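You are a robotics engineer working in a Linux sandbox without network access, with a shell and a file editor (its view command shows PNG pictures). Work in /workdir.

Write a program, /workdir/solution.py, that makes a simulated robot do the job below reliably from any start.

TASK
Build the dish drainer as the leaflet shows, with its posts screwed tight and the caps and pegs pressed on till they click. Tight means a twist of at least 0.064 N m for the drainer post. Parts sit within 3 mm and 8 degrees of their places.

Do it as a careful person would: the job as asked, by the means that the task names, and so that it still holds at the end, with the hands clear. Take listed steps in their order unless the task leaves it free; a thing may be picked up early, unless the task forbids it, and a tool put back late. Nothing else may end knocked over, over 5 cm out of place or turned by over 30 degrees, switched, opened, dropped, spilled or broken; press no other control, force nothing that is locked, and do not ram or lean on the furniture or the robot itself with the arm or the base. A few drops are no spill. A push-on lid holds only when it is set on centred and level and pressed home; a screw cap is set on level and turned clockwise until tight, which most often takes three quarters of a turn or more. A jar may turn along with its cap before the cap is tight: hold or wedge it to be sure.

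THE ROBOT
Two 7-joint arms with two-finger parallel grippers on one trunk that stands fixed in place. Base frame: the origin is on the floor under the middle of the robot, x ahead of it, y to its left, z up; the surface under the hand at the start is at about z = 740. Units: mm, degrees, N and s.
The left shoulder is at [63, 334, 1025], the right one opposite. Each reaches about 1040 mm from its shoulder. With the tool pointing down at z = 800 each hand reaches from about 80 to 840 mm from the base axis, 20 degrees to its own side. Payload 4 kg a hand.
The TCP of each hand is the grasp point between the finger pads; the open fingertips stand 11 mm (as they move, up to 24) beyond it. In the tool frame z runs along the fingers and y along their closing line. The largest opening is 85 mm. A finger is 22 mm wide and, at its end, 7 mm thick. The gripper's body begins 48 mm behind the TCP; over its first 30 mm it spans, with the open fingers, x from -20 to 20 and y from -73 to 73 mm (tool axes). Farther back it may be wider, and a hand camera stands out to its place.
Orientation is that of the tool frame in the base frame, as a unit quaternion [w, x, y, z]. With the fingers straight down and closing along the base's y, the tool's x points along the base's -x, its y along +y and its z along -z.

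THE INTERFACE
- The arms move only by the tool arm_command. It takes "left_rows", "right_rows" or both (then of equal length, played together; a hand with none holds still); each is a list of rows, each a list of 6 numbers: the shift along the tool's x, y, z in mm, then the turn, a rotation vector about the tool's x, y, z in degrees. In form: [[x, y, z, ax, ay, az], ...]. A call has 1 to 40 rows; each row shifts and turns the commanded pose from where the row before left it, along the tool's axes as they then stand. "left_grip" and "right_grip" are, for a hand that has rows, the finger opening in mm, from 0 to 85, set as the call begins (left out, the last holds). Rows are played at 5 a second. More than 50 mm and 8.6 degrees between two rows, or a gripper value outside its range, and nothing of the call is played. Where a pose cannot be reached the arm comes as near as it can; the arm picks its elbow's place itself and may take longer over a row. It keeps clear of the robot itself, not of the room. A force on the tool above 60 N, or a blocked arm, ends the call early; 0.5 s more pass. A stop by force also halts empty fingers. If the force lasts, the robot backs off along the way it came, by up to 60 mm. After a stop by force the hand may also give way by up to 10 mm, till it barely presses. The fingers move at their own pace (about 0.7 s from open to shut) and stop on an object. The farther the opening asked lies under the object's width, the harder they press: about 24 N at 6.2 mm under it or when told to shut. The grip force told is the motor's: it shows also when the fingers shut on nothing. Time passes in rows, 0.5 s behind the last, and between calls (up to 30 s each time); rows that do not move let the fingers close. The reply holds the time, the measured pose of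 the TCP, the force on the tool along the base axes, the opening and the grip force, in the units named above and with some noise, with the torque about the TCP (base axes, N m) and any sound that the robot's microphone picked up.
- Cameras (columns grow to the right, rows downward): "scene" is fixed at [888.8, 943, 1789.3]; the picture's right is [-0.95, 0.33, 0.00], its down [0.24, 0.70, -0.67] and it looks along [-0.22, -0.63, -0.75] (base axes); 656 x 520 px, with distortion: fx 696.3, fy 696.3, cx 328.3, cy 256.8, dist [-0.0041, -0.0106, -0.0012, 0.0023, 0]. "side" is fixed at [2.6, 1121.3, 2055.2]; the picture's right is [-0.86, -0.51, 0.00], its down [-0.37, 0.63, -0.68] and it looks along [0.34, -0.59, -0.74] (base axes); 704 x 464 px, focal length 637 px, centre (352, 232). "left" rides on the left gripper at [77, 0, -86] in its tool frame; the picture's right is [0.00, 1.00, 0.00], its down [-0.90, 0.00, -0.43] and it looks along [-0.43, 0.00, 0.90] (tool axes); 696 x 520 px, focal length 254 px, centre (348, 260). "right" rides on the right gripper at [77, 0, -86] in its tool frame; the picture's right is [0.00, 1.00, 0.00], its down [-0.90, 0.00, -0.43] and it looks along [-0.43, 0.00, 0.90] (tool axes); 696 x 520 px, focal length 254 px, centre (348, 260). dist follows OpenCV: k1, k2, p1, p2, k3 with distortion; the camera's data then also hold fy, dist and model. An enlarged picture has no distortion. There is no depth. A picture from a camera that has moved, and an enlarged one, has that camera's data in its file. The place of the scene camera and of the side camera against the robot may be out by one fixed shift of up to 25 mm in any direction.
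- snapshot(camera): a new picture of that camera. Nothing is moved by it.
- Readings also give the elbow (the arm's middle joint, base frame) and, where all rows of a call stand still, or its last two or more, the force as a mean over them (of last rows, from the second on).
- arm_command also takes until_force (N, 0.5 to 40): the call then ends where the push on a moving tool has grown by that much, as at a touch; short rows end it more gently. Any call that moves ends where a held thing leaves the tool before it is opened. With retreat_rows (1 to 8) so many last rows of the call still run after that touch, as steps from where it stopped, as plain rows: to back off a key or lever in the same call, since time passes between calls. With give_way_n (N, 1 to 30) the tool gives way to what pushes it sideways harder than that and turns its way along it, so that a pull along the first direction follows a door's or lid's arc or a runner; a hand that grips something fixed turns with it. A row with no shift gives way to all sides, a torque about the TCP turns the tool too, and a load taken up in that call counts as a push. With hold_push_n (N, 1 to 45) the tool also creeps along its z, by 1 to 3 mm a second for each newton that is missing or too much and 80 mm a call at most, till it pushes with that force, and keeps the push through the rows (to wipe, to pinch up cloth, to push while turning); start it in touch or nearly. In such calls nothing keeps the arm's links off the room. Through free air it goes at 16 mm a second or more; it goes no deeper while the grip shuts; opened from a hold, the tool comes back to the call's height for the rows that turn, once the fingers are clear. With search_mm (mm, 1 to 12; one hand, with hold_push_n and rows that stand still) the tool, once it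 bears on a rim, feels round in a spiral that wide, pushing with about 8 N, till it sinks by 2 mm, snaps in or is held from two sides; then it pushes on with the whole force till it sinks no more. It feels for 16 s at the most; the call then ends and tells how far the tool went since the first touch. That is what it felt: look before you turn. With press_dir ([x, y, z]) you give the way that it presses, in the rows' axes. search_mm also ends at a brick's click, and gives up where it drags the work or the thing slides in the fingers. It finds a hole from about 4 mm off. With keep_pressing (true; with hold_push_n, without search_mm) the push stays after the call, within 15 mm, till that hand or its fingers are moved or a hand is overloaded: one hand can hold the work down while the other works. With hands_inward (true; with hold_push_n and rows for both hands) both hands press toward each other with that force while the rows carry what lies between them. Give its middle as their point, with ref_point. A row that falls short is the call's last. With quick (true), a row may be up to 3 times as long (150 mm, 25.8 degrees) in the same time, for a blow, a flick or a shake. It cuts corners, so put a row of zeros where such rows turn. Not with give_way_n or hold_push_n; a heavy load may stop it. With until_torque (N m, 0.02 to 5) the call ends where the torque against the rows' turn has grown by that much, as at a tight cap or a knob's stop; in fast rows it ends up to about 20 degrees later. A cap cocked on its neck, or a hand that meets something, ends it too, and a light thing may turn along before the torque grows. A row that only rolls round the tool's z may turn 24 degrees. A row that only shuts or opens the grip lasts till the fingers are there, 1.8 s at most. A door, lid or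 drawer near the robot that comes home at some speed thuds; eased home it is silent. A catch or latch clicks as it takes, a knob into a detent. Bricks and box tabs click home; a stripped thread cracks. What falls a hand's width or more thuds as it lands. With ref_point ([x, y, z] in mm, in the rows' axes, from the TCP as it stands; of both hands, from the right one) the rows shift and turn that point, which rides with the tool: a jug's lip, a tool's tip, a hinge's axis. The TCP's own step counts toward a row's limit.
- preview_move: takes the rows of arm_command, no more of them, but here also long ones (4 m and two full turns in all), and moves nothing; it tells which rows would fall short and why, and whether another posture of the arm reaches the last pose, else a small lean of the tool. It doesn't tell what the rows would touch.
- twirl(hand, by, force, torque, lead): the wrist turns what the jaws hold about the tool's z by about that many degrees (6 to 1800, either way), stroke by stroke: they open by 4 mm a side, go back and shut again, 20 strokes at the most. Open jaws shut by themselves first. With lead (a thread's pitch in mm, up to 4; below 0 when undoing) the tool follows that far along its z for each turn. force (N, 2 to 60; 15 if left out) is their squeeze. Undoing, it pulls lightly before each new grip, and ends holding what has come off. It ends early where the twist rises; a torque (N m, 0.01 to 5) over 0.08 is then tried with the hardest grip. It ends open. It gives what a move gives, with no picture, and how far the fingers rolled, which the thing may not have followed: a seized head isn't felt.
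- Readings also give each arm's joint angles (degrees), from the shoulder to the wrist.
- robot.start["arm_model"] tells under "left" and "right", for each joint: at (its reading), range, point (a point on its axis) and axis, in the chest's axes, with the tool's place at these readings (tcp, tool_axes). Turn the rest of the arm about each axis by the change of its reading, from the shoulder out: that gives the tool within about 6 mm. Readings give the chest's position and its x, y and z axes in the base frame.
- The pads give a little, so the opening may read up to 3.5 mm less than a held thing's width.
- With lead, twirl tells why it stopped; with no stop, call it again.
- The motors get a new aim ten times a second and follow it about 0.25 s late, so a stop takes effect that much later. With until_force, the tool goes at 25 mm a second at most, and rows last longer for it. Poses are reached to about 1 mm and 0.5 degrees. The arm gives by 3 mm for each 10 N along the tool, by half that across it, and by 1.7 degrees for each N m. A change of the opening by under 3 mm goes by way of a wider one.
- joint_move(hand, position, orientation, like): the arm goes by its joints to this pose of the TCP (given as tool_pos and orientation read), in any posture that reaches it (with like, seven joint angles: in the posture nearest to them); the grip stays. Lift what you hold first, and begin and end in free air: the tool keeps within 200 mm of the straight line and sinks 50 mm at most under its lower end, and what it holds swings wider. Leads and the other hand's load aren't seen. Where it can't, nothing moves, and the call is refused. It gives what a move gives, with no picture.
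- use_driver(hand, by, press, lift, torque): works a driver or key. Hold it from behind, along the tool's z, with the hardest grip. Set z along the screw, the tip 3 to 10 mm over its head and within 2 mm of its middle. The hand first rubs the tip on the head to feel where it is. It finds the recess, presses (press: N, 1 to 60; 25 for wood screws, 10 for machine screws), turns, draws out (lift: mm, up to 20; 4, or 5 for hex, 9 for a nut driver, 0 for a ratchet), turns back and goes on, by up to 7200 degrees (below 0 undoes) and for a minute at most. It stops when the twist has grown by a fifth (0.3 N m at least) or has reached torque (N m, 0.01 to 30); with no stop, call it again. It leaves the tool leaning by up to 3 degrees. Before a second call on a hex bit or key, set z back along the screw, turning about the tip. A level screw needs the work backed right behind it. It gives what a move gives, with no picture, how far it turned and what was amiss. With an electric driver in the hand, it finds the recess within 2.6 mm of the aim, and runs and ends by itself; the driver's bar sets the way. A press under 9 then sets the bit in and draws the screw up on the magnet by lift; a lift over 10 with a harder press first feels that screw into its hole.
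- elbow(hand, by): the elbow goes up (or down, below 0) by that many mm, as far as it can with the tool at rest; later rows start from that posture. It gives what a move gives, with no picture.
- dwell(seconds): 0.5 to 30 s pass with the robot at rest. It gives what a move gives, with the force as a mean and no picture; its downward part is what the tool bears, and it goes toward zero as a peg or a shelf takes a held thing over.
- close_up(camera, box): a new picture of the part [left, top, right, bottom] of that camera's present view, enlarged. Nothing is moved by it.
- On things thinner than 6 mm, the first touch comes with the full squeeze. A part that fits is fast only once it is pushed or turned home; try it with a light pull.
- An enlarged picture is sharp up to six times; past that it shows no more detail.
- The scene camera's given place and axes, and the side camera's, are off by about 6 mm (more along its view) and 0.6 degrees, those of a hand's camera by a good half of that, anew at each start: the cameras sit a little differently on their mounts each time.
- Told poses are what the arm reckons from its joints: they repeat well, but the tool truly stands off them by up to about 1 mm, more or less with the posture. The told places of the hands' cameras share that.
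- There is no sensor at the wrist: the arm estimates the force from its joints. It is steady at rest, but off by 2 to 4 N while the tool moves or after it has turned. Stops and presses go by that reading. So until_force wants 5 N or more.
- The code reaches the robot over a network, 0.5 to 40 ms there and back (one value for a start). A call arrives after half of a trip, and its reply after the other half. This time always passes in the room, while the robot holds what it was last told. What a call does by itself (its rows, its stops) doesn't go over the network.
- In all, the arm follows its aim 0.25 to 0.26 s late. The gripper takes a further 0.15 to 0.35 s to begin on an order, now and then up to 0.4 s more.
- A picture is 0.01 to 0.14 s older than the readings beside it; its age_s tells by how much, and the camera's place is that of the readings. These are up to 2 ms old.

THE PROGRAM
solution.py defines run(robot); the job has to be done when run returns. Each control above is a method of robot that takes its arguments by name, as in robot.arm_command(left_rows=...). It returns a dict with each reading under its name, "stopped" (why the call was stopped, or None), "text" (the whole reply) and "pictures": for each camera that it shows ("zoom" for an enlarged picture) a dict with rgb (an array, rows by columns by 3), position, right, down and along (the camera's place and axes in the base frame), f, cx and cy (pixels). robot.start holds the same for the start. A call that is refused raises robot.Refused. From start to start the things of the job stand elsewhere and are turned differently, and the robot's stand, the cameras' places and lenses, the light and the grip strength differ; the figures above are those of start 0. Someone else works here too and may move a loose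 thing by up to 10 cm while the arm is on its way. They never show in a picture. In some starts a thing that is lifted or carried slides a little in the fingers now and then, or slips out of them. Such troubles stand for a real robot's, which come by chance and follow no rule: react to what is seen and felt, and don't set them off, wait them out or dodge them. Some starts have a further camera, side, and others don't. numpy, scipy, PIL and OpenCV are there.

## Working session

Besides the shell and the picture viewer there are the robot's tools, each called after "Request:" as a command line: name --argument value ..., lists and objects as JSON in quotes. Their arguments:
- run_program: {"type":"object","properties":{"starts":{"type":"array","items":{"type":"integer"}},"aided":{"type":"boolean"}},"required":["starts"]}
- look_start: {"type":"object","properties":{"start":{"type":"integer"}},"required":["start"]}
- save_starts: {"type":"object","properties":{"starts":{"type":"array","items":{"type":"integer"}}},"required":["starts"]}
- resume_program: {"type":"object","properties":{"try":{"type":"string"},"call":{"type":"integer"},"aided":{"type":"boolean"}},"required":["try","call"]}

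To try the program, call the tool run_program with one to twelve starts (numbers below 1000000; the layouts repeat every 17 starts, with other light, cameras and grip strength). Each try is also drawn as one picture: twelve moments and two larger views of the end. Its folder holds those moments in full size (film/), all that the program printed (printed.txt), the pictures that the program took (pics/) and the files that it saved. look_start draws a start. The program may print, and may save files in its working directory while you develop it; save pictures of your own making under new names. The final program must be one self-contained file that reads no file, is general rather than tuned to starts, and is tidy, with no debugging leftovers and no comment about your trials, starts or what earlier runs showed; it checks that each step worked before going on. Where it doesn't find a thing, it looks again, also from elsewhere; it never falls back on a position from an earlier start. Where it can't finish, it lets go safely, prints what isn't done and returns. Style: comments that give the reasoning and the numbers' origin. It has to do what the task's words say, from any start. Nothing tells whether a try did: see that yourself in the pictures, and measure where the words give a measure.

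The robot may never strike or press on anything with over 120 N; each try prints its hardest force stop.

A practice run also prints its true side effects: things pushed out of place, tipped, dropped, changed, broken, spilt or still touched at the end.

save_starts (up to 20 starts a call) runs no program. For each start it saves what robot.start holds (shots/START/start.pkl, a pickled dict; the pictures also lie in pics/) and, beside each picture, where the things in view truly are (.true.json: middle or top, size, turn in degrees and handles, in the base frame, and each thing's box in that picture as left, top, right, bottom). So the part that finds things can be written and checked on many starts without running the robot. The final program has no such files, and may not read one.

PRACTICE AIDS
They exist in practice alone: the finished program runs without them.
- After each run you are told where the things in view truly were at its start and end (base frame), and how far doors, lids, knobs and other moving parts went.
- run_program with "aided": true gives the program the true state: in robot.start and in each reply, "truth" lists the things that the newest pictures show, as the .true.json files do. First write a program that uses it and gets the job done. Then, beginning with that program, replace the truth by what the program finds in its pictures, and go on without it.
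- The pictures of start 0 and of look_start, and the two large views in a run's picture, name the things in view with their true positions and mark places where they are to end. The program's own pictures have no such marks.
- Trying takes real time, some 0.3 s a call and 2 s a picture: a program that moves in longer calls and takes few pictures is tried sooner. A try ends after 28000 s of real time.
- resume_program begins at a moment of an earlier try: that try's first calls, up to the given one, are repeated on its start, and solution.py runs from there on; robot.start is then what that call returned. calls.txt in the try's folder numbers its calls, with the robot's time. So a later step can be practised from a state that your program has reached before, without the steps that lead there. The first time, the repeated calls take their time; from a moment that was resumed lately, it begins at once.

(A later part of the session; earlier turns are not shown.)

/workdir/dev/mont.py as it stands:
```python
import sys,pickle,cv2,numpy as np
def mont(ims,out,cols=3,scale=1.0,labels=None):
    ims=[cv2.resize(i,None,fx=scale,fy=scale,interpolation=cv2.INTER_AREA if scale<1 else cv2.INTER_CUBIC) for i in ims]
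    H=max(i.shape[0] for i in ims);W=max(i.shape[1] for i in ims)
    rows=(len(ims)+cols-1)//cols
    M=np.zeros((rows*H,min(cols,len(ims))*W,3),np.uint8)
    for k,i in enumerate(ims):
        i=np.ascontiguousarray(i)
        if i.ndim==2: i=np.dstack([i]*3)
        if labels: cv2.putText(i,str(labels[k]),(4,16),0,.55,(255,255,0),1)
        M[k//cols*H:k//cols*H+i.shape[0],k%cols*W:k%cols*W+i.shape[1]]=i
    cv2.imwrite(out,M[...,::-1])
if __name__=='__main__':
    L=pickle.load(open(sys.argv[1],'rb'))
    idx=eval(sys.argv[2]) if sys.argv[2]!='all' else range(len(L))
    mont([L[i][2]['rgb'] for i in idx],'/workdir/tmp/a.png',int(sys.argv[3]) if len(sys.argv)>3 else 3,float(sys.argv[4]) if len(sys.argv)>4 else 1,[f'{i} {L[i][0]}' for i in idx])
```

```bash
cd /workdir; cat dev/lg.py; cat dev/show.py; grep -n "" runs/025_start67/log.txt | tail -150 | cut -c1-200
```

```text
# lg.py RUN from to [a]  compact log
import sys,re,glob
run=glob.glob('/workdir/runs/'+sys.argv[1]+'*')[0];a,b=int(sys.argv[2]),int(sys.argv[3]);allm=len(sys.argv)>4
out=[];last=None
for l in open(run+'/log.txt'):
    l=l.rstrip();m=re.match(r'\s*(\d+)\s+([\d.]+) (.*)',l)
    if not m: continue
    n=int(m[1])
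    if not a<=n<=b: continue
    r=m[3]
    if r.startswith('look'): continue
    if not allm and re.search(r'travel|mind_elbow|settle/',r) and '!!' not in r: continue
    r=re.sub(r'; the commanded pose.*?(got|one)','',r);r=r.replace('the force on the tool changed by as much as was asked','TOUCH').replace('np.float64','')
    r=re.sub(r' j7 \S+ ey \S+( j1 \S+)?','',r) if not allm else r
    r=re.sub(r'stopped in row (\d+) \(\w+ hand\)',r'stop\1',r);r=re.sub(r'\[ +','[',r);r=re.sub(r' +',' ',r)
    f=re.match(r' ?fit#(\d+) (\S+) (\S+) (\[.*?\]) a([\d.]+)',r)
    if f:
        key=(f[2],f[3],f[4])
        if last and last[0]==key:
            if float(f[5])>last[1]: out[-1]='%d %s (+)'%(n,r);last=(key,float(f[5]))
            continue
        last=(key,float(f[5]))
        if f[2]=='base_in' and float(f[5])>.7 and not allm: last=None;continue
    else: last=None
    out.append('%d %s'%(n,r))
print('\n'.join(x[:230] for x in out))
# show.py RUN item... ; item = fit number, or vN for a plain view
exec(open('/workdir/dev/lib.py').read())
ims=[];lab=[];run=sys.argv[1]
for a in sys.argv[2:]:
    if ':' in a: run,a=a.split(':')
    if a[0]=='v': ims.append(getv(run,int(a[1:])).rgb);lab.append(a)
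    else:
        F=getf(run,int(a))
        for v in F['views']: ims.append(draw(v,[(F['shape'],F['pose'])],F['known']));lab.append(f'#{a} v{v.n}')
mont(ims,'/workdir/tmp/a.png',3 if len(ims)!=4 else 2,float(os.environ.get('S',.85)),lab)
1438:1023 1732.8 r settle/carry 3  [ 444.2 -160.6  918.3] y-75 t[2. 1.] F [-0.2, -0.4, -0.3] w 18.4 32.5 j7 72 ey -322 j1 5 
1439:1024 1734.0 r lower/insert 9  [ 444.7 -160.4  917.3] y-75 t[2. 1.] F [-0.5, 0.0, 1.8] w 18.4 32.3 j7 72 ey -321 j1 5 !! stopped in row 4 (right hand): the force on the tool changed by as much as 
1440:1025 1751.1 r press/insert 10 {'hold_push_n': 8, 'search_mm': 4} [ 445.1 -160.6  917.1] y-75 t[2. 1.] F [-0.5, -0.8, 7.7] w 18.4 33.3 j7 72 ey -322 j1 4 !! the right tool went since the first tou
1441:1026 1752.2 r settle/rise 3  [ 443.5 -160.4  932.7] y-75 t[2. 1.] F [-0.7, -0.5, -1.0] w 18.4 32.8 j7 72 ey -324 j1 4 
1442:1027 1753.1 r settle/rise 2  [ 444.6 -161.2  937.9] y-75 t[2. 1.] F [-0.7, -0.4, -0.7] w 18.4 33.3 j7 73 ey -324 j1 4 
1443:1028 1753.1 look right f254
1444:1029 1753.1 look right f1271
1445:1030 1753.1 look left f619
1446:1030 1753.1   fit#286 base_in shelf [1028] a0.97 n404 c [ 532.  -110.9  879.7] lean 0.0 d [ 0.  -0.1  0.7] [-0.  0.  0.]
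1447:1030 1753.1   fit#287 base_in shelf [1030] a0.99 n271 c [ 531.7 -110.9  879.5] lean 0.0 d [-0.3 -0.1  0.5] [-0.  0. -0.]
1448:1030 1753.1   fit#288 look_at_held cap [1029, 1030] a0.81 n40 c [ 444.2 -159.9  923.2] lean 0.3 d [-0.   0.3  0. ] [-0.  -0.4  0. ]
1449:1031 1754.9 r settle/carry 5  [ 445.1 -160.4  917.5] y-60 t[2. 1.] F [-1.2, 0.9, 0.9] w 18.4 32.8 j7 85 ey -330 j1 2 
1450:1032 1755.8 r settle/carry 2  [ 444.6 -161.3  919.3] y-60 t[2. 1.] F [-0.6, 0.9, 0.2] w 18.4 32.6 j7 86 ey -332 j1 1 
1451:1033 1756.7 r settle/carry 2  [ 444.9 -161.1  917.9] y-60 t[2. 1.] F [0.2, 0.7, -0.8] w 18.4 32.8 j7 86 ey -332 j1 1 
1452:1034 1758.0 r lower/insert 9  [ 445.  -160.7  917. ] y-60 t[2. 1.] F [-0.4, 0.5, 2.1] w 18.4 32.7 j7 86 ey -331 j1 1 !! stopped in row 4 (right hand): the force on the tool changed by as much as 
1453:1035 1775.1 r press/insert 10 {'hold_push_n': 8, 'search_mm': 4} [ 445.1 -160.3  916.9] y-60 t[2. 1.] F [-2.6, -1.3, 9.0] w 18.4 32.8 j7 86 ey -332 j1 1 !! the right tool went since the first tou
1454:1036 1776.2 r settle/rise 3  [ 444.7 -159.5  933.3] y-60 t[2. 2.] F [-0.9, 0.3, 0.7] w 18.4 33.3 j7 86 ey -333 j1 1 
1455:1037 1777.1 r settle/rise 2  [ 445.2 -159.9  937.1] y-59 t[2. 1.] F [-0.3, 0.2, -0.4] w 18.4 32.6 j7 86 ey -333 j1 1 
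1456:1037 1777.1 PRINT Setback: the cap does not enter its seat.
1457:1037 1777.1 ==== install cap 13 real 3933
1458:1038 1779.1 l travel/travel 6  [ 349.9  449.9 1020.8] y180 t[-0. -0.] F [2.0, -3.3, 0.5] w 85.2 0.1 j7 27 ey 324 j1 30 
1459:1039 1780.2 l travel/travel 3  [ 350.1  450.  1019.4] y180 t[ 0. -0.] F [1.7, -2.3, -0.5] w 85.2 0.0 j7 26 ey 325 j1 31 
1460:1040 1784.3 r travel/travel 17  [377.3 102.1 811.2] y-30 t[1. 2.] F [-0.2, 0.6, -0.3] w 18.0 32.7 j7 78 ey -155 j1 34 
1461:1041 1785.8 r travel/travel 5  [377.5 100.5 786.5] y-30 t[1. 2.] F [-1.1, 0.3, 0.3] w 18.0 33.1 j7 77 ey -147 j1 35 
1462:1042 1788.5 r lower/put_down 9  [378.5 100.6 770.2] y-30 t[1. 2.] F [0.3, 0.1, 0.8] w 18.0 32.9 j7 77 ey -141 j1 35 !! stopped in row 9 (right hand): the force on the tool changed by as much as w
1463:1043 1789.6 r set_fingers/let_go 1 {'right_grip': 33.0} [377.7 100.8 769.9] y-30 t[1. 2.] F [0.3, -0.6, -0.2] w 33.1 0.1 j7 76 ey -141 j1 36 
1464:1044 1791.1 r settle/rise 5  [377.  100.5 815. ] y-30 t[1. 2.] F [0.0, -0.2, -0.4] w 33.1 0.0 j7 78 ey -156 j1 34 
1465:1045 1792.1 r travel/travel 2  [377.3 100.1 876.7] y-30 t[1. 2.] F [0.5, -0.2, -0.1] w 33.1 0.1 j7 80 ey -175 j1 33 
1466:1046 1793.5 r travel/travel 2 {'right_grip': 85.0} [431.4  47.  890.9] y-45 t[0. 0.] F [-0.4, -0.6, 0.5] w 85.2 0.1 j7 73 ey -204 j1 28 
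1467:1047 1794.6 r travel/travel 3  [431.3  46.8 891.8] y-45 t[ 0. -0.] F [-0.7, -1.1, 0.3] w 85.2 0.1 j7 73 ey -204 j1 28 
1468:1048 1794.6 look right f1271
1469:1049 1795.9 r travel/travel 3 {'right_grip': 85.0} [344.5 110.9 873.9] y-15 t[ -5. -17.] F [0.1, -0.4, -0.7] w 85.2 0.1 j7 69 ey -120 j1 52 
1470:1050 1797.2 r travel/travel 3  [342.8 110.4 873.4] y-15 t[ -5. -18.] F [-0.2, -0.2, 0.3] w 85.2 0.0 j7 69 ey -122 j1 52 
1471:1051 1797.2 look right f1271
1472:1051 1797.2   fit#289 examine cap [1048, 1051] a0.92 n65 c [376.9 101.1 755.1] lean 2.3 d [-0.2 -0.1 -0.3] [ 1.8 -1.6 -0. ]
1473:1051 1797.2   fit#290 at_rest cap [1048, 1051] a0.65 n45 c [376.7 100.9 750.8] lean 0.0 d [-0.2 -0.2 -0.1] [-0.   0.  -0.1]
1474:1051 1797.2   fit#291 at_rest cap [1048, 1051] a0.65 n45 c [376.7 100.9 750.8] lean 0.0 d [-0.2 -0.2 -0.1] [-0.   0.  -0.1]
1475:1051 1797.2   > examine True cap c[376.9 101.1 755.2] lean 0 yaw 47 
1476:1052 1799.0 r travel/travel 3 {'right_grip': 85.0} [430.5  46.7 891.2] y-45 t[1. 0.] F [0.2, 0.2, -0.1] w 85.2 0.1 j7 73 ey -206 j1 28 
1477:1053 1800.2 r travel/travel 3  [431.9  46.7 891.3] y-45 t[-1. -0.] F [-0.2, 0.1, -0.9] w 85.2 0.0 j7 73 ey -201 j1 29 
1478:1054 1800.2 look right f1271
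1479:1055 1801.5 r travel/travel 3 {'right_grip': 85.0} [342.9 110.6 873.8] y-15 t[ -5. -17.] F [0.0, 0.3, -0.2] w 85.2 0.0 j7 69 ey -122 j1 52 
1480:1056 1802.7 r travel/travel 3  [344.  109.1 873.9] y-15 t[ -5. -17.] F [-0.7, 0.7, 0.7] w 85.2 0.0 j7 69 ey -124 j1 51 
1481:1057 1802.7 look right f1271
1482:1057 1802.7   fit#292 examine cap [1054, 1057] a0.95 n67 c [377.  101.3 755.6] lean 1.8 d [0.1 0.1 0.4] [ 1.1 -1.4  1.3]
1483:1057 1802.7   fit#293 at_rest cap [1054, 1057] a0.66 n46 c [376.9 101.1 750.8] lean 0.0 d [-0.2 -0.1 -0.1] [-0.   0.   0.1]
1484:1057 1802.7   fit#294 at_rest cap [1054, 1057] a0.66 n46 c [376.9 101.1 750.8] lean 0.0 d [-0.2 -0.1 -0.1] [-0.   0.   0.1]
1485:1057 1802.7   > examine True cap c[377.1 101.3 755.5] lean 0 yaw 21 
1486:1057 1802.7   > sits install False [ 269.4 -128.1    0. ] 
1487:1057 1802.7   > plan ('right', np.float64(1.5), True, '[377.1 101.3 771.5] y-39 t[-0. -0.]', '[ 0.  -0.  26.8] [ 90.  155.9  -0. ]', 20) 0s
1488:1058 1804.0 r travel/travel 1  [344.  108.8 877.1] y-15 t[ -5. -17.] F [-0.2, 0.3, 0.3] w 85.2 0.0 j7 70 ey -125 j1 51 
1489:1059 1805.4 r travel/travel 2 {'right_grip': 39.0} [377.1 101.8 875.8] y-39 t[ 0. -0.] F [-0.2, 0.6, -0.1] w 38.9 0.0 j7 70 ey -165 j1 36 
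1490:1060 1807.7 r travel/travel 9  [376.7 100.6 802.8] y-39 t[-0.  0.] F [0.3, -0.6, -0.6] w 38.9 0.0 j7 67 ey -141 j1 38 
1491:1061 1807.7 look right f1271
1492:1061 1807.7   fit#295 take cap [1061] a0.99 n49 c [377.4 101.  755.5] lean 0.1 d [ 0.4 -0.3 -0. ] [-0.1 -0.1 -0. ]
1493:1062 1808.7 r settle/take 2  [377.5 101.3 803.9] y-39 t[-0. -0.] F [-0.6, 0.1, -0.1] w 38.9 0.0 j7 67 ey -139 j1 38 
1494:1063 1810.6 r lower/take 7  [377.9 101.1 771.5] y-39 t[-0. -0.] F [0.5, -0.4, 0.9] w 38.9 0.1 j7 66 ey -128 j1 39 
1495:1064 1811.9 r set_fingers/take 1 {'right_grip': 0.0} [377.8 101.1 772.5] y-39 t[-0. -0.] F [1.1, -0.1, 0.9] w 18.8 32.4 j7 66 ey -128 j1 39 
1496:1065 1813.4 r take/take 5  [377.6 101.6 796.1] y-39 t[-0. -0.] F [0.6, -0.5, 0.0] w 18.8 33.1 j7 67 ey -137 j1 38 
1497:1066 1814.3 r travel/travel 1  [377.6 101.5 801.9] y-39 t[-0. -0.] F [0.6, 0.0, 2.0] w 18.8 32.5 j7 67 ey -139 j1 38 
1498:1067 1818.2 r travel/travel 17  [ 444.4 -160.7  937.5] y-75 t[-0.  0.] F [1.7, -1.6, 0.2] w 18.8 33.0 j7 70 ey -320 j1 6 
1499:1068 1819.3 r travel/travel 3  [ 444.3 -159.8  938.5] y-75 t[-0. -0.] F [1.6, -1.6, 0.3] w 18.8 33.2 j7 70 ey -318 j1 6 
1500:1069 1821.9 l travel/travel 6 {'left_grip': 85.0} [ 543.7   61.2 1029.6] y165 t[-35.   9.] F [2.1, -1.0, -0.7] w 85.2 0.0 j7 25 ey 214 j1 28 
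1501:1070 1823.7 l travel/travel 3  [ 543.1   59.2 1027.7] y165 t[-35.   9.] F [1.2, -1.0, -0.9] w 85.2 0.0 j7 25 ey 214 j1 29 
1502:1071 1823.7 look right f254
1503:1072 1823.7 look right f1271
1504:1073 1823.7 look left f616
1505:1073 1823.7   fit#296 base_in shelf [1071] a0.95 n394 c [ 532.2 -110.6  879.7] lean 0.0 d [0.2 0.3 0.7] [-0.  0. -0.]
1506:1073 1823.7   fit#297 base_in shelf [1073] a0.96 n264 c [ 531.6 -111.2  879.6] lean 0.0 d [-0.4 -0.2  0.6] [-0.   0.  -0.1]
1507:1073 1823.7   fit#298 look_at_held cap [1072, 1073] a0.84 n43 c [ 443.9 -159.7  921.8] lean 0.6 d [ 0.1 -0.1  0.8] [ 0.  -0.5 -0. ]
1508:1074 1825.0 r settle/carry 3  [ 443.7 -159.3  920.5] y-74 t[0. 0.] F [1.4, -1.5, 0.4] w 18.8 32.8 j7 70 ey -318 j1 6 
1509:1075 1826.0 r settle/carry 2  [ 444.2 -160.3  920.5] y-75 t[-0.  0.] F [2.0, -0.8, 0.8] w 18.8 33.6 j7 69 ey -317 j1 6 
1510:1076 1827.4 r lower/insert 9  [ 444.4 -160.3  918.3] y-75 t[-0.  0.] F [-0.8, -0.6, 0.4] w 18.8 32.7 j7 69 ey -317 j1 6 !! stopped in row 5 (right hand): the force on the tool changed by as much 
1511:1077 1844.5 r press/insert 10 {'hold_push_n': 8, 'search_mm': 4} [ 444.9 -160.1  918. ] y-75 t[-0.  0.] F [-1.4, 0.3, 7.2] w 18.4 32.8 j7 69 ey -317 j1 6 !! the right tool went since the first to
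1512:1078 1845.6 r settle/rise 3  [ 443.2 -161.1  934.8] y-75 t[-0.  0.] F [-0.6, -0.5, -0.4] w 18.4 32.6 j7 70 ey -320 j1 5 
1513:1079 1846.5 r settle/rise 2  [ 445.6 -160.3  940.1] y-75 t[-0.  0.] F [-1.3, 0.3, -0.3] w 18.4 32.9 j7 70 ey -320 j1 5 
1514:1080 1846.5 look right f254
1515:1081 1846.5 look right f1271
1516:1082 1846.5 look left f616
1517:1082 1846.5   fit#299 base_in shelf [1080] a0.95 n392 c [ 532.3 -110.9  879.8] lean 0.0 d [ 0.1 -0.2  0.8] [-0.   0.   0.1]
1518:1082 1846.5   fit#300 base_in shelf [1082] a0.96 n265 c [ 531.7 -111.2  879.6] lean 0.0 d [-0.5 -0.6  0.6] [-0.  0.  0.]
1519:1082 1846.5   fit#301 look_at_held cap [1081, 1082] a0.88 n44 c [ 445.4 -160.   924. ] lean 0.9 d [-0.2 -0.  -0.7] [-0.1 -0.7  0. ]
1520:1083 1847.8 r settle/carry 3  [ 444.1 -160.2  919.7] y-75 t[1. 1.] F [-0.3, 0.4, 0.1] w 18.4 32.2 j7 70 ey -321 j1 5 
1521:1084 1849.2 r lower/insert 9  [ 444.7 -159.8  918.1] y-75 t[1. 1.] F [-0.2, -1.4, 0.8] w 18.4 32.3 j7 70 ey -320 j1 5 !! stopped in row 4 (right hand): the force on the tool changed by as much as
1522:1085 1866.1 r press/insert 10 {'hold_push_n': 8, 'search_mm': 4} [ 444.7 -160.1  918. ] y-76 t[1. 0.] F [-0.3, -4.0, 8.4] w 18.4 33.3 j7 69 ey -321 j1 5 !! the right tool went since the first tou
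1523:1086 1867.2 r settle/rise 3  [ 443.5 -158.8  934.1] y-75 t[1. 1.] F [-0.2, -0.4, -0.5] w 18.4 32.3 j7 70 ey -323 j1 4 
1524:1087 1868.1 r settle/rise 2  [ 445.9 -160.1  939.4] y-76 t[1. 1.] F [-0.5, -0.6, -0.5] w 18.4 33.0 j7 70 ey -323 j1 4 
1525:1088 1868.1 look right f254
1526:1089 1868.1 look right f1271
1527:1090 1868.1 look left f615
1528:1090 1868.1   fit#302 base_in shelf [1088] a0.94 n394 c [ 532.1 -110.7  879.6] lean 0.0 d [-0.3  0.2  0.6] [-0.  0. -0.]
1529:1090 1868.1   fit#303 base_in shelf [1090] a0.96 n265 c [ 531.7 -111.2  879.6] lean 0.0 d [-0.6 -0.3  0.6] [-0.   0.  -0.1]
1530:1090 1868.1   fit#304 look_at_held cap [1089, 1090] a0.84 n41 c [ 445.5 -159.1  923.3] lean 0.4 d [ 0.5  0.  -0. ] [-0.  -0.6 -0. ]
1531:1091 1869.4 r settle/carry 3  [ 443.7 -160.8  919. ] y-75 t[1. 1.] F [-0.7, 0.4, 0.1] w 18.4 32.6 j7 71 ey -324 j1 4 
1532:1092 1870.3 r settle/carry 2  [ 444.7 -161.2  920.4] y-75 t[1. 1.] F [-0.1, -0.7, -0.3] w 18.4 32.9 j7 71 ey -324 j1 4 
1533:1093 1871.2 r settle/carry 2  [ 444.1 -159.8  918.8] y-75 t[1. 1.] F [-0.9, 0.8, -1.6] w 18.4 32.7 j7 70 ey -322 j1 4 
1534:1094 1872.4 r lower/insert 9  [ 444.2 -159.7  917.9] y-75 t[1. 1.] F [0.5, -1.1, 1.2] w 18.4 32.5 j7 70 ey -322 j1 4 !! stopped in row 4 (right hand): the force on the tool changed by as much as 
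1535:1095 1889.5 r press/insert 10 {'hold_push_n': 8, 'search_mm': 4} [ 444.5 -159.9  917.8] y-75 t[1. 0.] F [0.6, -3.3, 9.6] w 18.4 32.8 j7 70 ey -323 j1 4 !! the right tool went since the first touc
1536:1096 1890.6 r settle/rise 3  [ 443.3 -159.7  934.2] y-75 t[1. 1.] F [1.1, -0.5, 0.6] w 18.4 32.4 j7 71 ey -325 j1 4 
1537:1097 1891.5 r settle/rise 2  [ 444.7 -160.7  938.5] y-75 t[1. 0.] F [1.7, -0.9, 1.1] w 18.4 32.6 j7 71 ey -325 j1 4 
1538:1098 1891.5 look right f254
1539:1099 1891.5 look right f1271
1540:1100 1891.5 look left f616
1541:1100 1891.5   fit#305 base_in shelf [1098] a0.95 n394 c [ 531.9 -110.7  879.7] lean 0.0 d [-0.1  0.   0.7] [-0.  0.  0.]
1542:1100 1891.5   fit#306 base_in shelf [1100] a0.99 n272 c [ 531.7 -111.1  879.6] lean 0.0 d [-0.4 -0.4  0.6] [-0.  0.  0.]
1543:1100 1891.5   fit#307 look_at_held cap [1099, 1100] a0.86 n42 c [ 444.4 -160.3  921.7] lean 0.7 d [-0.6 -0.1  0.7] [ 0.  -0.3 -0. ]
1544:1101 1892.8 r settle/carry 3  [ 444.3 -159.7  920.1] y-75 t[1. 1.] F [0.7, -2.1, 1.4] w 18.4 32.8 j7 71 ey -324 j1 4 
1545:1102 1894.2 r lower/insert 9  [ 444.4 -159.7  917.9] y-75 t[1. 1.] F [-0.7, 1.0, 0.5] w 18.4 33.4 j7 70 ey -324 j1 4 !! stopped in row 4 (right hand): the force on the tool changed by as much as 
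1546:1103 1911.3 r press/insert 10 {'hold_push_n': 8, 'search_mm': 4} [ 444.5 -159.6  917.8] y-75 t[1. 0.] F [-1.6, -2.0, 8.4] w 18.4 32.7 j7 70 ey -324 j1 4 !! the right tool went since the first tou
1547:1104 1912.4 r settle/rise 3  [ 443.6 -159.   935.5] y-75 t[1. 1.] F [0.6, 0.4, -1.0] w 18.4 33.3 j7 71 ey -326 j1 3 
1548:1105 1913.3 r settle/rise 2  [ 444.8 -159.5  939.2] y-74 t[1. 1.] F [0.4, 1.4, -0.2] w 18.4 33.0 j7 72 ey -327 j1 3 
1549:1106 1913.3 look right f254
1550:1107 1913.3 look right f1264
1551:1108 1913.3 look left f616
1552:1108 1913.3   fit#308 base_in shelf [1106] a0.96 n393 c [ 532.1 -111.   879.6] lean 0.0 d [ 0.2 -0.2  0.6] [-0.  0.  0.]
1553:1108 1913.3   fit#309 base_in shelf [1108] a0.97 n268 c [ 531.7 -111.1  879.5] lean 0.0 d [-0.2 -0.4  0.5] [-0.  0. -0.]
1554:1108 1913.3   fit#310 look_at_held cap [1107, 1108] a0.78 n38 c [ 444.3 -158.7  923.2] lean 0.5 d [ 0.3  0.  -0.9] [ 0.  -0.4  0. ]
1555:1109 1914.6 r settle/carry 3  [ 444.7 -160.1  919.2] y-75 t[2. 1.] F [0.2, 2.1, -0.6] w 18.4 33.0 j7 71 ey -326 j1 3 
1556:1110 1915.5 r settle/carry 2  [ 444.1 -161.1  920.2] y-75 t[2. 1.] F [0.1, 1.7, -0.1] w 18.4 33.3 j7 71 ey -327 j1 3 
1557:1111 1916.4 r settle/carry 2  [ 444.8 -160.2  919.4] y-75 t[2. 1.] F [0.2, 0.7, 0.3] w 18.4 33.2 j7 71 ey -327 j1 3 
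1558:1112 1917.7 r lower/insert 9  [ 444.9 -160.   917.9] y-75 t[2. 1.] F [-0.8, 0.1, 2.1] w 18.4 32.9 j7 71 ey -327 j1 3 !! stopped in row 4 (right hand): the force on the tool changed by as much as 
1559:1113 1934.8 r press/insert 10 {'hold_push_n': 8, 'search_mm': 4} [ 445.3 -160.3  917.7] y-75 t[2. 0.] F [-0.5, -0.7, 8.5] w 18.4 32.7 j7 71 ey -327 j1 3 !! the right tool went since the first tou
1560:1114 1935.9 r settle/rise 3  [ 444.3 -160.   934.3] y-75 t[2. 1.] F [0.6, 1.3, -0.6] w 18.4 32.8 j7 71 ey -329 j1 2 
1561:1115 1936.8 r settle/rise 2  [ 444.9 -160.5  938.5] y-75 t[2. 1.] F [0.6, 0.6, 0.0] w 18.4 33.1 j7 72 ey -330 j1 2 
1562:1116 1936.8 look right f254
1563:1117 1936.8 look right f1271
1564:1118 1936.8 look left f616
1565:1118 1936.8   fit#311 base_in shelf [1116] a0.94 n382 c [ 532.3 -110.9  879.7] lean 0.0 d [0.2 0.1 0.7] [-0.  0.  0.]
1566:1118 1936.8   fit#312 base_in shelf [1118] a0.98 n269 c [ 531.7 -111.1  879.6] lean 0.0 d [-0.4 -0.2  0.6] [-0.  0. -0.]
1567:1118 1936.8   fit#313 look_at_held cap [1117, 1118] a0.77 n38 c [ 444.5 -159.3  922.6] lean 0.5 d [0.1 0.1 0. ] [-0.  -0.5 -0. ]
1568:1119 1938.1 r settle/carry 3  [ 444.7 -161.   919.7] y-75 t[2. 1.] F [-0.3, 0.3, 0.4] w 18.4 32.8 j7 72 ey -329 j1 2 
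1569:1120 1939.5 r lower/insert 9  [ 445.  -160.7  917.9] y-75 t[2. 1.] F [-1.0, -0.4, 0.0] w 18.4 33.3 j7 72 ey -329 j1 2 !! stopped in row 4 (right hand): the force on the tool changed by as much as
1570:1121 1956.4 r press/insert 10 {'hold_push_n': 8, 'search_mm': 4} [ 445.1 -161.   917.7] y-76 t[2. 0.] F [0.9, -2.7, 7.1] w 18.4 32.8 j7 70 ey -329 j1 2 !! the right tool went since the first touc
1571:1122 1957.5 r settle/rise 3  [ 443.4 -160.2  934.2] y-75 t[2. 1.] F [-0.5, -0.8, -0.7] w 18.4 33.0 j7 72 ey -331 j1 2 
1572:1123 1958.4 r settle/rise 2  [ 445.2 -161.   938.3] y-76 t[2. 0.] F [0.4, 0.0, -1.0] w 18.4 32.9 j7 71 ey -331 j1 2 
1573:1123 1958.4 PRINT Setback: the cap does not enter its seat.
1574:1124 1960.4 l travel/travel 6  [ 350.   450.2 1019.5] y180 t[-0. -0.] F [3.0, -1.2, 0.0] w 85.2 0.0 j7 27 ey 326 j1 27 
1575:1125 1961.5 l travel/travel 3  [ 350.5  449.9 1019.9] y-180 t[0. 0.] F [1.6, -2.2, 0.7] w 85.2 0.0 j7 26 ey 325 j1 27 
1576:1126 1965.3 r travel/travel 16  [377.6  -1.7 833.6] y-75 t[3. 1.] F [0.1, 0.5, -0.8] w 18.4 32.6 j7 44 ey -220 j1 28 
1577:1127 1967.0 r travel/travel 6  [376.2  -0.8 786.6] y-75 t[2. 1.] F [-1.2, 0.4, -0.3] w 18.4 32.8 j7 42 ey -197 j1 30 
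1578:1128 1969.4 r lower/put_down 9  [375.9  -0.4 771.7] y-75 t[2. 1.] F [2.3, -0.7, -0.6] w 18.4 33.1 j7 41 ey -189 j1 30 !! stopped in row 9 (right hand): the force on the tool changed by as much as
1579:1129 1970.7 r set_fingers/let_go 1 {'right_grip': 33.0} [375.9  -0.4 771.7] y-75 t[2. 1.] F [2.0, -0.9, -0.9] w 33.1 0.1 j7 41 ey -190 j1 30 
1580:1130 1972.2 r settle/rise 5  [376.   -0.3 817.2] y-75 t[2. 1.] F [2.2, -1.0, -1.8] w 33.1 0.1 j7 43 ey -210 j1 28 
1581:1131 1973.0 l travel/travel 1  [ 350.6  449.9 1019.8] y-180 t[ 0. -0.] F [2.1, -1.7, 1.2] w 85.2 0.0 j7 26 ey 327 j1 27 
1582:1132 1974.1 l travel/travel 3  [ 349.7  450.5 1020.2] y-180 t[-0.  0.] F [2.2, -1.8, 1.1] w 85.2 0.0 j7 27 ey 325 j1 27 
1583:1133 1975.0 r travel/travel 2  [376.7  -1.  876.8] y-75 t[2. 1.] F [0.4, 0.1, -1.7] w 33.1 0.0 j7 46 ey -234 j1 26 
1584:1134 1977.7 r travel/travel 7  [ 350.1 -449.1 1019.4] y180 t[ 0. -0.] F [2.2, -1.2, -1.1] w 33.1 0.0 j7 23 ey -341 j1 -18 
1585:1135 1979.5 r travel/travel 3  [ 349.4 -451.1 1020.5] y-180 t[-0.  0.] F [2.3, -2.4, -0.5] w 33.1 0.1 j7 23 ey -341 j1 -18 
1586:1135 1979.5 PRINT Not done: cap 4, peg 1, peg 2, cup 1, making sure of the clicks.
1587:1135 1979.5 PRINT end t 1980 real 4506 calls 1135
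```

```bash
cd /workdir; cat dev/lib.py; python3 dev/lg.py 025_start67 0 2000 | grep -n "PRINT\|====\|examine\|> plan" | tail -60 | cut -c1-170; S=.62 python3 dev/show.py 025_start67 v1054 v1057 292 v1061 v1072
```

```text
import pickle,json,time,sys,glob,gzip,os
for f in sorted(glob.glob('/workdir/src/[a-f]_*.py')): exec(compile(open(f).read(),f,'exec'))
sys.path.insert(0,'/workdir/dev')
from mont import mont
np.set_printoptions(precision=2,suppress=True,linewidth=170)
SH={s.name:s for s in (BASE,HOOP,POST,CAP,PEG,CUP,SHELF,LEAFLET)}
def rdir(run): return sorted(glob.glob(f'/workdir/runs/{run}*'))[0]
def getv(run,n):
    d=pickle.load(open(f'{rdir(run)}/v/{n:04d}.pkl','rb'));v=View.__new__(View);v.__dict__=d
    l=Lens();l.__dict__=d['lens'];v.lens=l;resign(v);return v
def getf(run,k):
    F=pickle.load(open(f'{rdir(run)}/f/{k:04d}.pkl','rb'));V=[]
    for n,told,extra,err in F['views']:
        v=getv(run,n);v.told=told;v.hand_pieces=v.hand_pieces[:len(v.hand_pieces)]+list(extra);v.lens.error=err;V.append(v)
    F['views']=V;F['shape']=SH.get(F['shape']) or Shape('x','dark',[TRAY],marks=F['marks'],screens=F.get('screens',()));F['known']=[k.astype(float) for k in F['known']];return F
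def draw(view,items,known=(),mask=True):
    im=view.rgb.copy()
    if mask:
        for c in cv2.findContours(view.fingers,cv2.RETR_LIST,cv2.CHAIN_APPROX_NONE)[0]: cv2.drawContours(im,[c],-1,(0,120,255),1)
    for shape,T in items:
        line=outline(shape,T,view,known)
        if len(line.points)<2: continue
        e,ok=find_edges(view,line,T,1.2)
        for u,k in zip(view.project(moved(T,line.points)),ok): cv2.circle(im,tuple(int(round(v)) for v in u),1,(0,255,0) if k else (255,255,0),-1)
    return im
def truth(s):
    D={}
    for f in glob.glob(f'/workdir/shots/{s%17}/pics/*.true.json'):
        for t in json.load(open(f))['things']: D[(t['name'],tuple(t['centre']))]=t
    return list(D.values())
def getbench(run,n=None):
    f=sorted(glob.glob(rdir(run)+'/state*.gz'))[0] if n is None else f'{rdir(run)}/state{n:04d}.gz'
    S=pickle.load(gzip.open(f));b=Bench(None);b.table,b.ground,b.base,b.leaflet=S['table'],S['ground'],S['base'],S['leaflet']
    b.loose=[Part(SH[n],T) for n,T in S['loose']];b.fitted=[(SH[n],T) for n,T in S['fitted']];b.S=S;return b
def survey_views(run):
    b=getbench(run);V=[]
    for f in sorted(glob.glob(rdir(run)+'/v/*.pkl')):
        n=int(os.path.basename(f)[:4])
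        if n>b.S['n']: break
        v=getv(run,n);v.lens.__dict__.update(b.S['lenses'][v.hand]);V.append(v)
    return b,V
RUNS14=['014_start17','014_start20','014_start24','014_start33']
def resign(v):
    light,red,warm=v.layers();v.signs=np.dstack([2.5*np.minimum(red,0)-light,(red-warm/2)/(light+12),red])
305:539  fit#131 examine shelf [536, 539] a0.99 n664 c [499.8 -320.1 767.9] lean 0.1 d [-0. 0.2 -0.1] [-0.2 -0.1 0. ]
307:539  > examine True shelf c[499.8 -320.1 767.9] lean 0 yaw 82
309:539  > plan ('right', (1.8), True, '[491.5 -382. 787.4] y172 t[-0. 0.]', '[-62.5 0. 30.4] [-127.3 127.3 0. ]', 20) 0s
322:566 ==== install cap 10 real 1673
323:574  fit#144 examine cap [569, 574] a1.00 n69 c [356.8 -5. 751. ] lean 1.6 d [-0.4 0.2 -1.3] [-1.3 0.3 -0.2]
325:574  > examine True cap c[356.8 -5. 751. ] lean 0 yaw -122
327:574  > plan ('right', (2.1), True, '[356.8 -5. 766.9] y-151 t[-0. 0.]', '[0. 0. 26.8] [43.8 174.6 -0. ]', 20) 0s
336:596 ==== install cap 11 real 1741
337:604  fit#150 examine cap [599, 604] a1.00 n67 c [394.4 98.9 750.7] lean 1.8 d [-0.8 0.4 -2.1] [2. -0.7 -0.5]
339:604  > examine True cap c[394.5 98.9 750.9] lean 0 yaw 136
341:604  > plan ('left', (2.4), True, '[394.5 98.9 766.8] y163 t[0. -0.]', '[0. -0. 26.8] [-42.7 174.9 0. ]', 20) 0s
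350:628 ==== install cap 12 real 1802
351:634  fit#156 examine cap [631, 634] a0.56 n39 c [459.5 153.9 747.8] lean 17.1 d [-1.1 -2.2 -5.4] [10.9 11.7 -0.2]
353:634  > examine True cap c[460.1 155.1 749.8] lean 90 yaw 84
355:634  > plan ('left', (16.9), '[378. -10.9 749.8] [-69.3 69.3 69.3]', '[465.5 155.7 769.9] y-93 t[1. 15.]', '[20.1 -5.4 10. ] [-119.3 15.7 119.3]', 20) 6s
363:658  fit#159 examine cap [654, 658] a0.98 n88 c [375.4 -1.1 749.1] lean 89.2 d [-2.6 -1.1 -0.6] [1.1 0.5 -0.3]
365:658  > examine True cap c[375.3 -1.1 749.6] lean 90 yaw -90
366:658  > plan ('right', (23.6), True, '[375.4 13.6 766.4] y-91 t[-45. 1.]', '[16.9 -0. 25.6] [-0. -135. -0.]', 20) 2s
377:683 ==== install cap 13 real 1958
378:691  fit#168 examine cap [688, 691] a0.80 n58 c [333.1 224.5 755.4] lean 3.4 d [-0.7 0.2 6.6] [-2.4 5.3 2.5]
380:691  > examine True cap c[334.4 224.4 749.7] lean 90 yaw -3
382:691  > plan ('right', (13.0), '[368.3 -7.7 749.8] [-35.2 84.9 35.2]', '[332.3 224.4 770.5] y0 t[-0. 0.]', '[20.8 0. 13. ] [0. -90. 0.]', 20) 10s
388:702 PRINT Setback: the right hand stop1: the held thing left the tool.
389:702 ==== install cap 13 real 2007
393:721  fit#171 examine cap [717, 721] a0.95 n70 c [400.4 -23.8 755.8] lean 4.2 d [-0.5 0.2 -0.3] [-2.7 -3.6 -0.6]
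395:721  > examine True cap c[400.4 -23.8 755.8] lean 4 yaw -26
396:727  fit#174 examine cap [724, 727] a0.99 n73 c [400.8 -24.2 754.8] lean 3.4 d [0.4 -0.4 -1. ] [-0.4 1.2 -0. ]
398:727  > examine True cap c[400.8 -24.2 754.9] lean 3 yaw -46
400:727  > plan ('right', (5.5), True, '[393.4 -21.5 773. ] y-16 t[-8. -21.]', '[-6.1 -3.5 29.4] [-41.5 155.1 7.3]', 20) 0s
429:788 PRINT Setback: the cap does not enter its seat.
430:788 ==== install cap 13 real 2467
433:802  fit#214 examine cap [799, 802] a0.98 n68 c [377.4 -1.2 755.6] lean 2.7 d [-0.1 -0.1 -0.2] [-1.9 -1.8 0.4]
435:802  > examine True cap c[377.4 -1.2 755.6] lean 0 yaw -46
436:808  fit#217 examine cap [805, 808] a0.99 n70 c [377.5 -1.1 755.5] lean 2.3 d [0.1 0.1 -0.1] [-2.2 -0.8 -0.3]
438:808  > examine True cap c[377.5 -1.1 755.5] lean 0 yaw -72
440:808  > plan ('right', (2.1), True, '[377.5 -1.1 771.5] y-87 t[-0. -0.]', '[0. 0. 26.8] [23.5 178.5 -0. ]', 20) 0s
463:871 PRINT Setback: the cap does not enter its seat.
464:871 ==== install cap 13 real 2950
467:885  fit#239 examine cap [882, 885] a0.98 n69 c [378.2 100.2 755.9] lean 1.8 d [-0.1 0.4 -0. ] [-0.4 -1.7 0.9]
469:885  > examine True cap c[378.2 100.2 755.9] lean 0 yaw -4
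470:891  fit#242 examine cap [888, 891] a0.96 n68 c [378.1 100. 755.7] lean 2.8 d [-0.1 -0.2 -0.2] [-0.8 -2.7 -0.8]
472:891  > examine True cap c[378.1 100. 755.6] lean 0 yaw -22
474:891  > plan ('right', (1.6), True, '[378.1 100. 771.6] y-37 t[-0. -0.]', '[0. 0. 26.8] [23.5 178.5 -0. ]', 20) 0s
497:953 PRINT Setback: the cap does not enter its seat.
498:953 ==== install cap 13 real 3452
501:968  fit#264 examine cap [965, 968] a0.97 n68 c [377.8 22.1 755.5] lean 2.8 d [0. 0.5 -0.9] [0.8 -2.9 1.1]
503:968  > examine True cap c[377.8 22.1 755.5] lean 0 yaw 18
504:974  fit#267 examine cap [971, 974] a0.97 n68 c [377.7 22.1 755.5] lean 2.9 d [-0.1 -0. 0. ] [0.5 -2.8 0.4]
506:974  > examine True cap c[377.7 22.1 755.5] lean 0 yaw 10
508:974  > plan ('right', (1.4), True, '[377.7 22.1 771.5] y-50 t[-0. -0.]', '[0. 0. 26.8] [90. 155.9 -0. ]', 20) 0s
531:1037 PRINT Setback: the cap does not enter its seat.
532:1037 ==== install cap 13 real 3933
535:1051  fit#289 examine cap [1048, 1051] a0.92 n65 c [376.9 101.1 755.1] lean 2.3 d [-0.2 -0.1 -0.3] [1.8 -1.6 -0. ]
537:1051  > examine True cap c[376.9 101.1 755.2] lean 0 yaw 47
538:1057  fit#292 examine cap [1054, 1057] a0.95 n67 c [377. 101.3 755.6] lean 1.8 d [0.1 0.1 0.4] [1.1 -1.4 1.3]
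540:1057  > examine True cap c[377.1 101.3 755.5] lean 0 yaw 21
542:1057  > plan ('right', (1.5), True, '[377.1 101.3 771.5] y-39 t[-0. -0.]', '[0. -0. 26.8] [90. 155.9 -0. ]', 20) 0s
565:1123 PRINT Setback: the cap does not enter its seat.
568:1135 PRINT Not done: cap 4, peg 1, peg 2, cup 1, making sure of the clicks.
569:1135 PRINT end t 1980 real 4506 calls 1135
```

View /workdir/tmp/a.png

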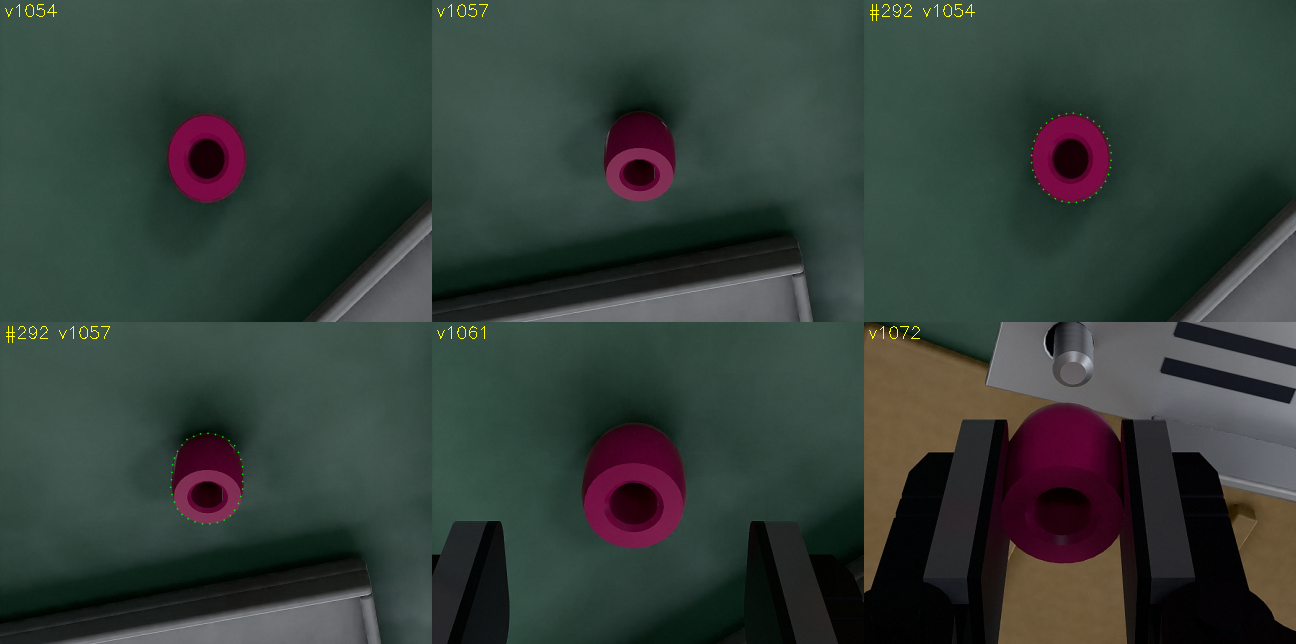

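```bash
cd /workdir; S=.62 python3 dev/show.py 025_start67 144 156 159 168 171
```

```text
(no output)
```

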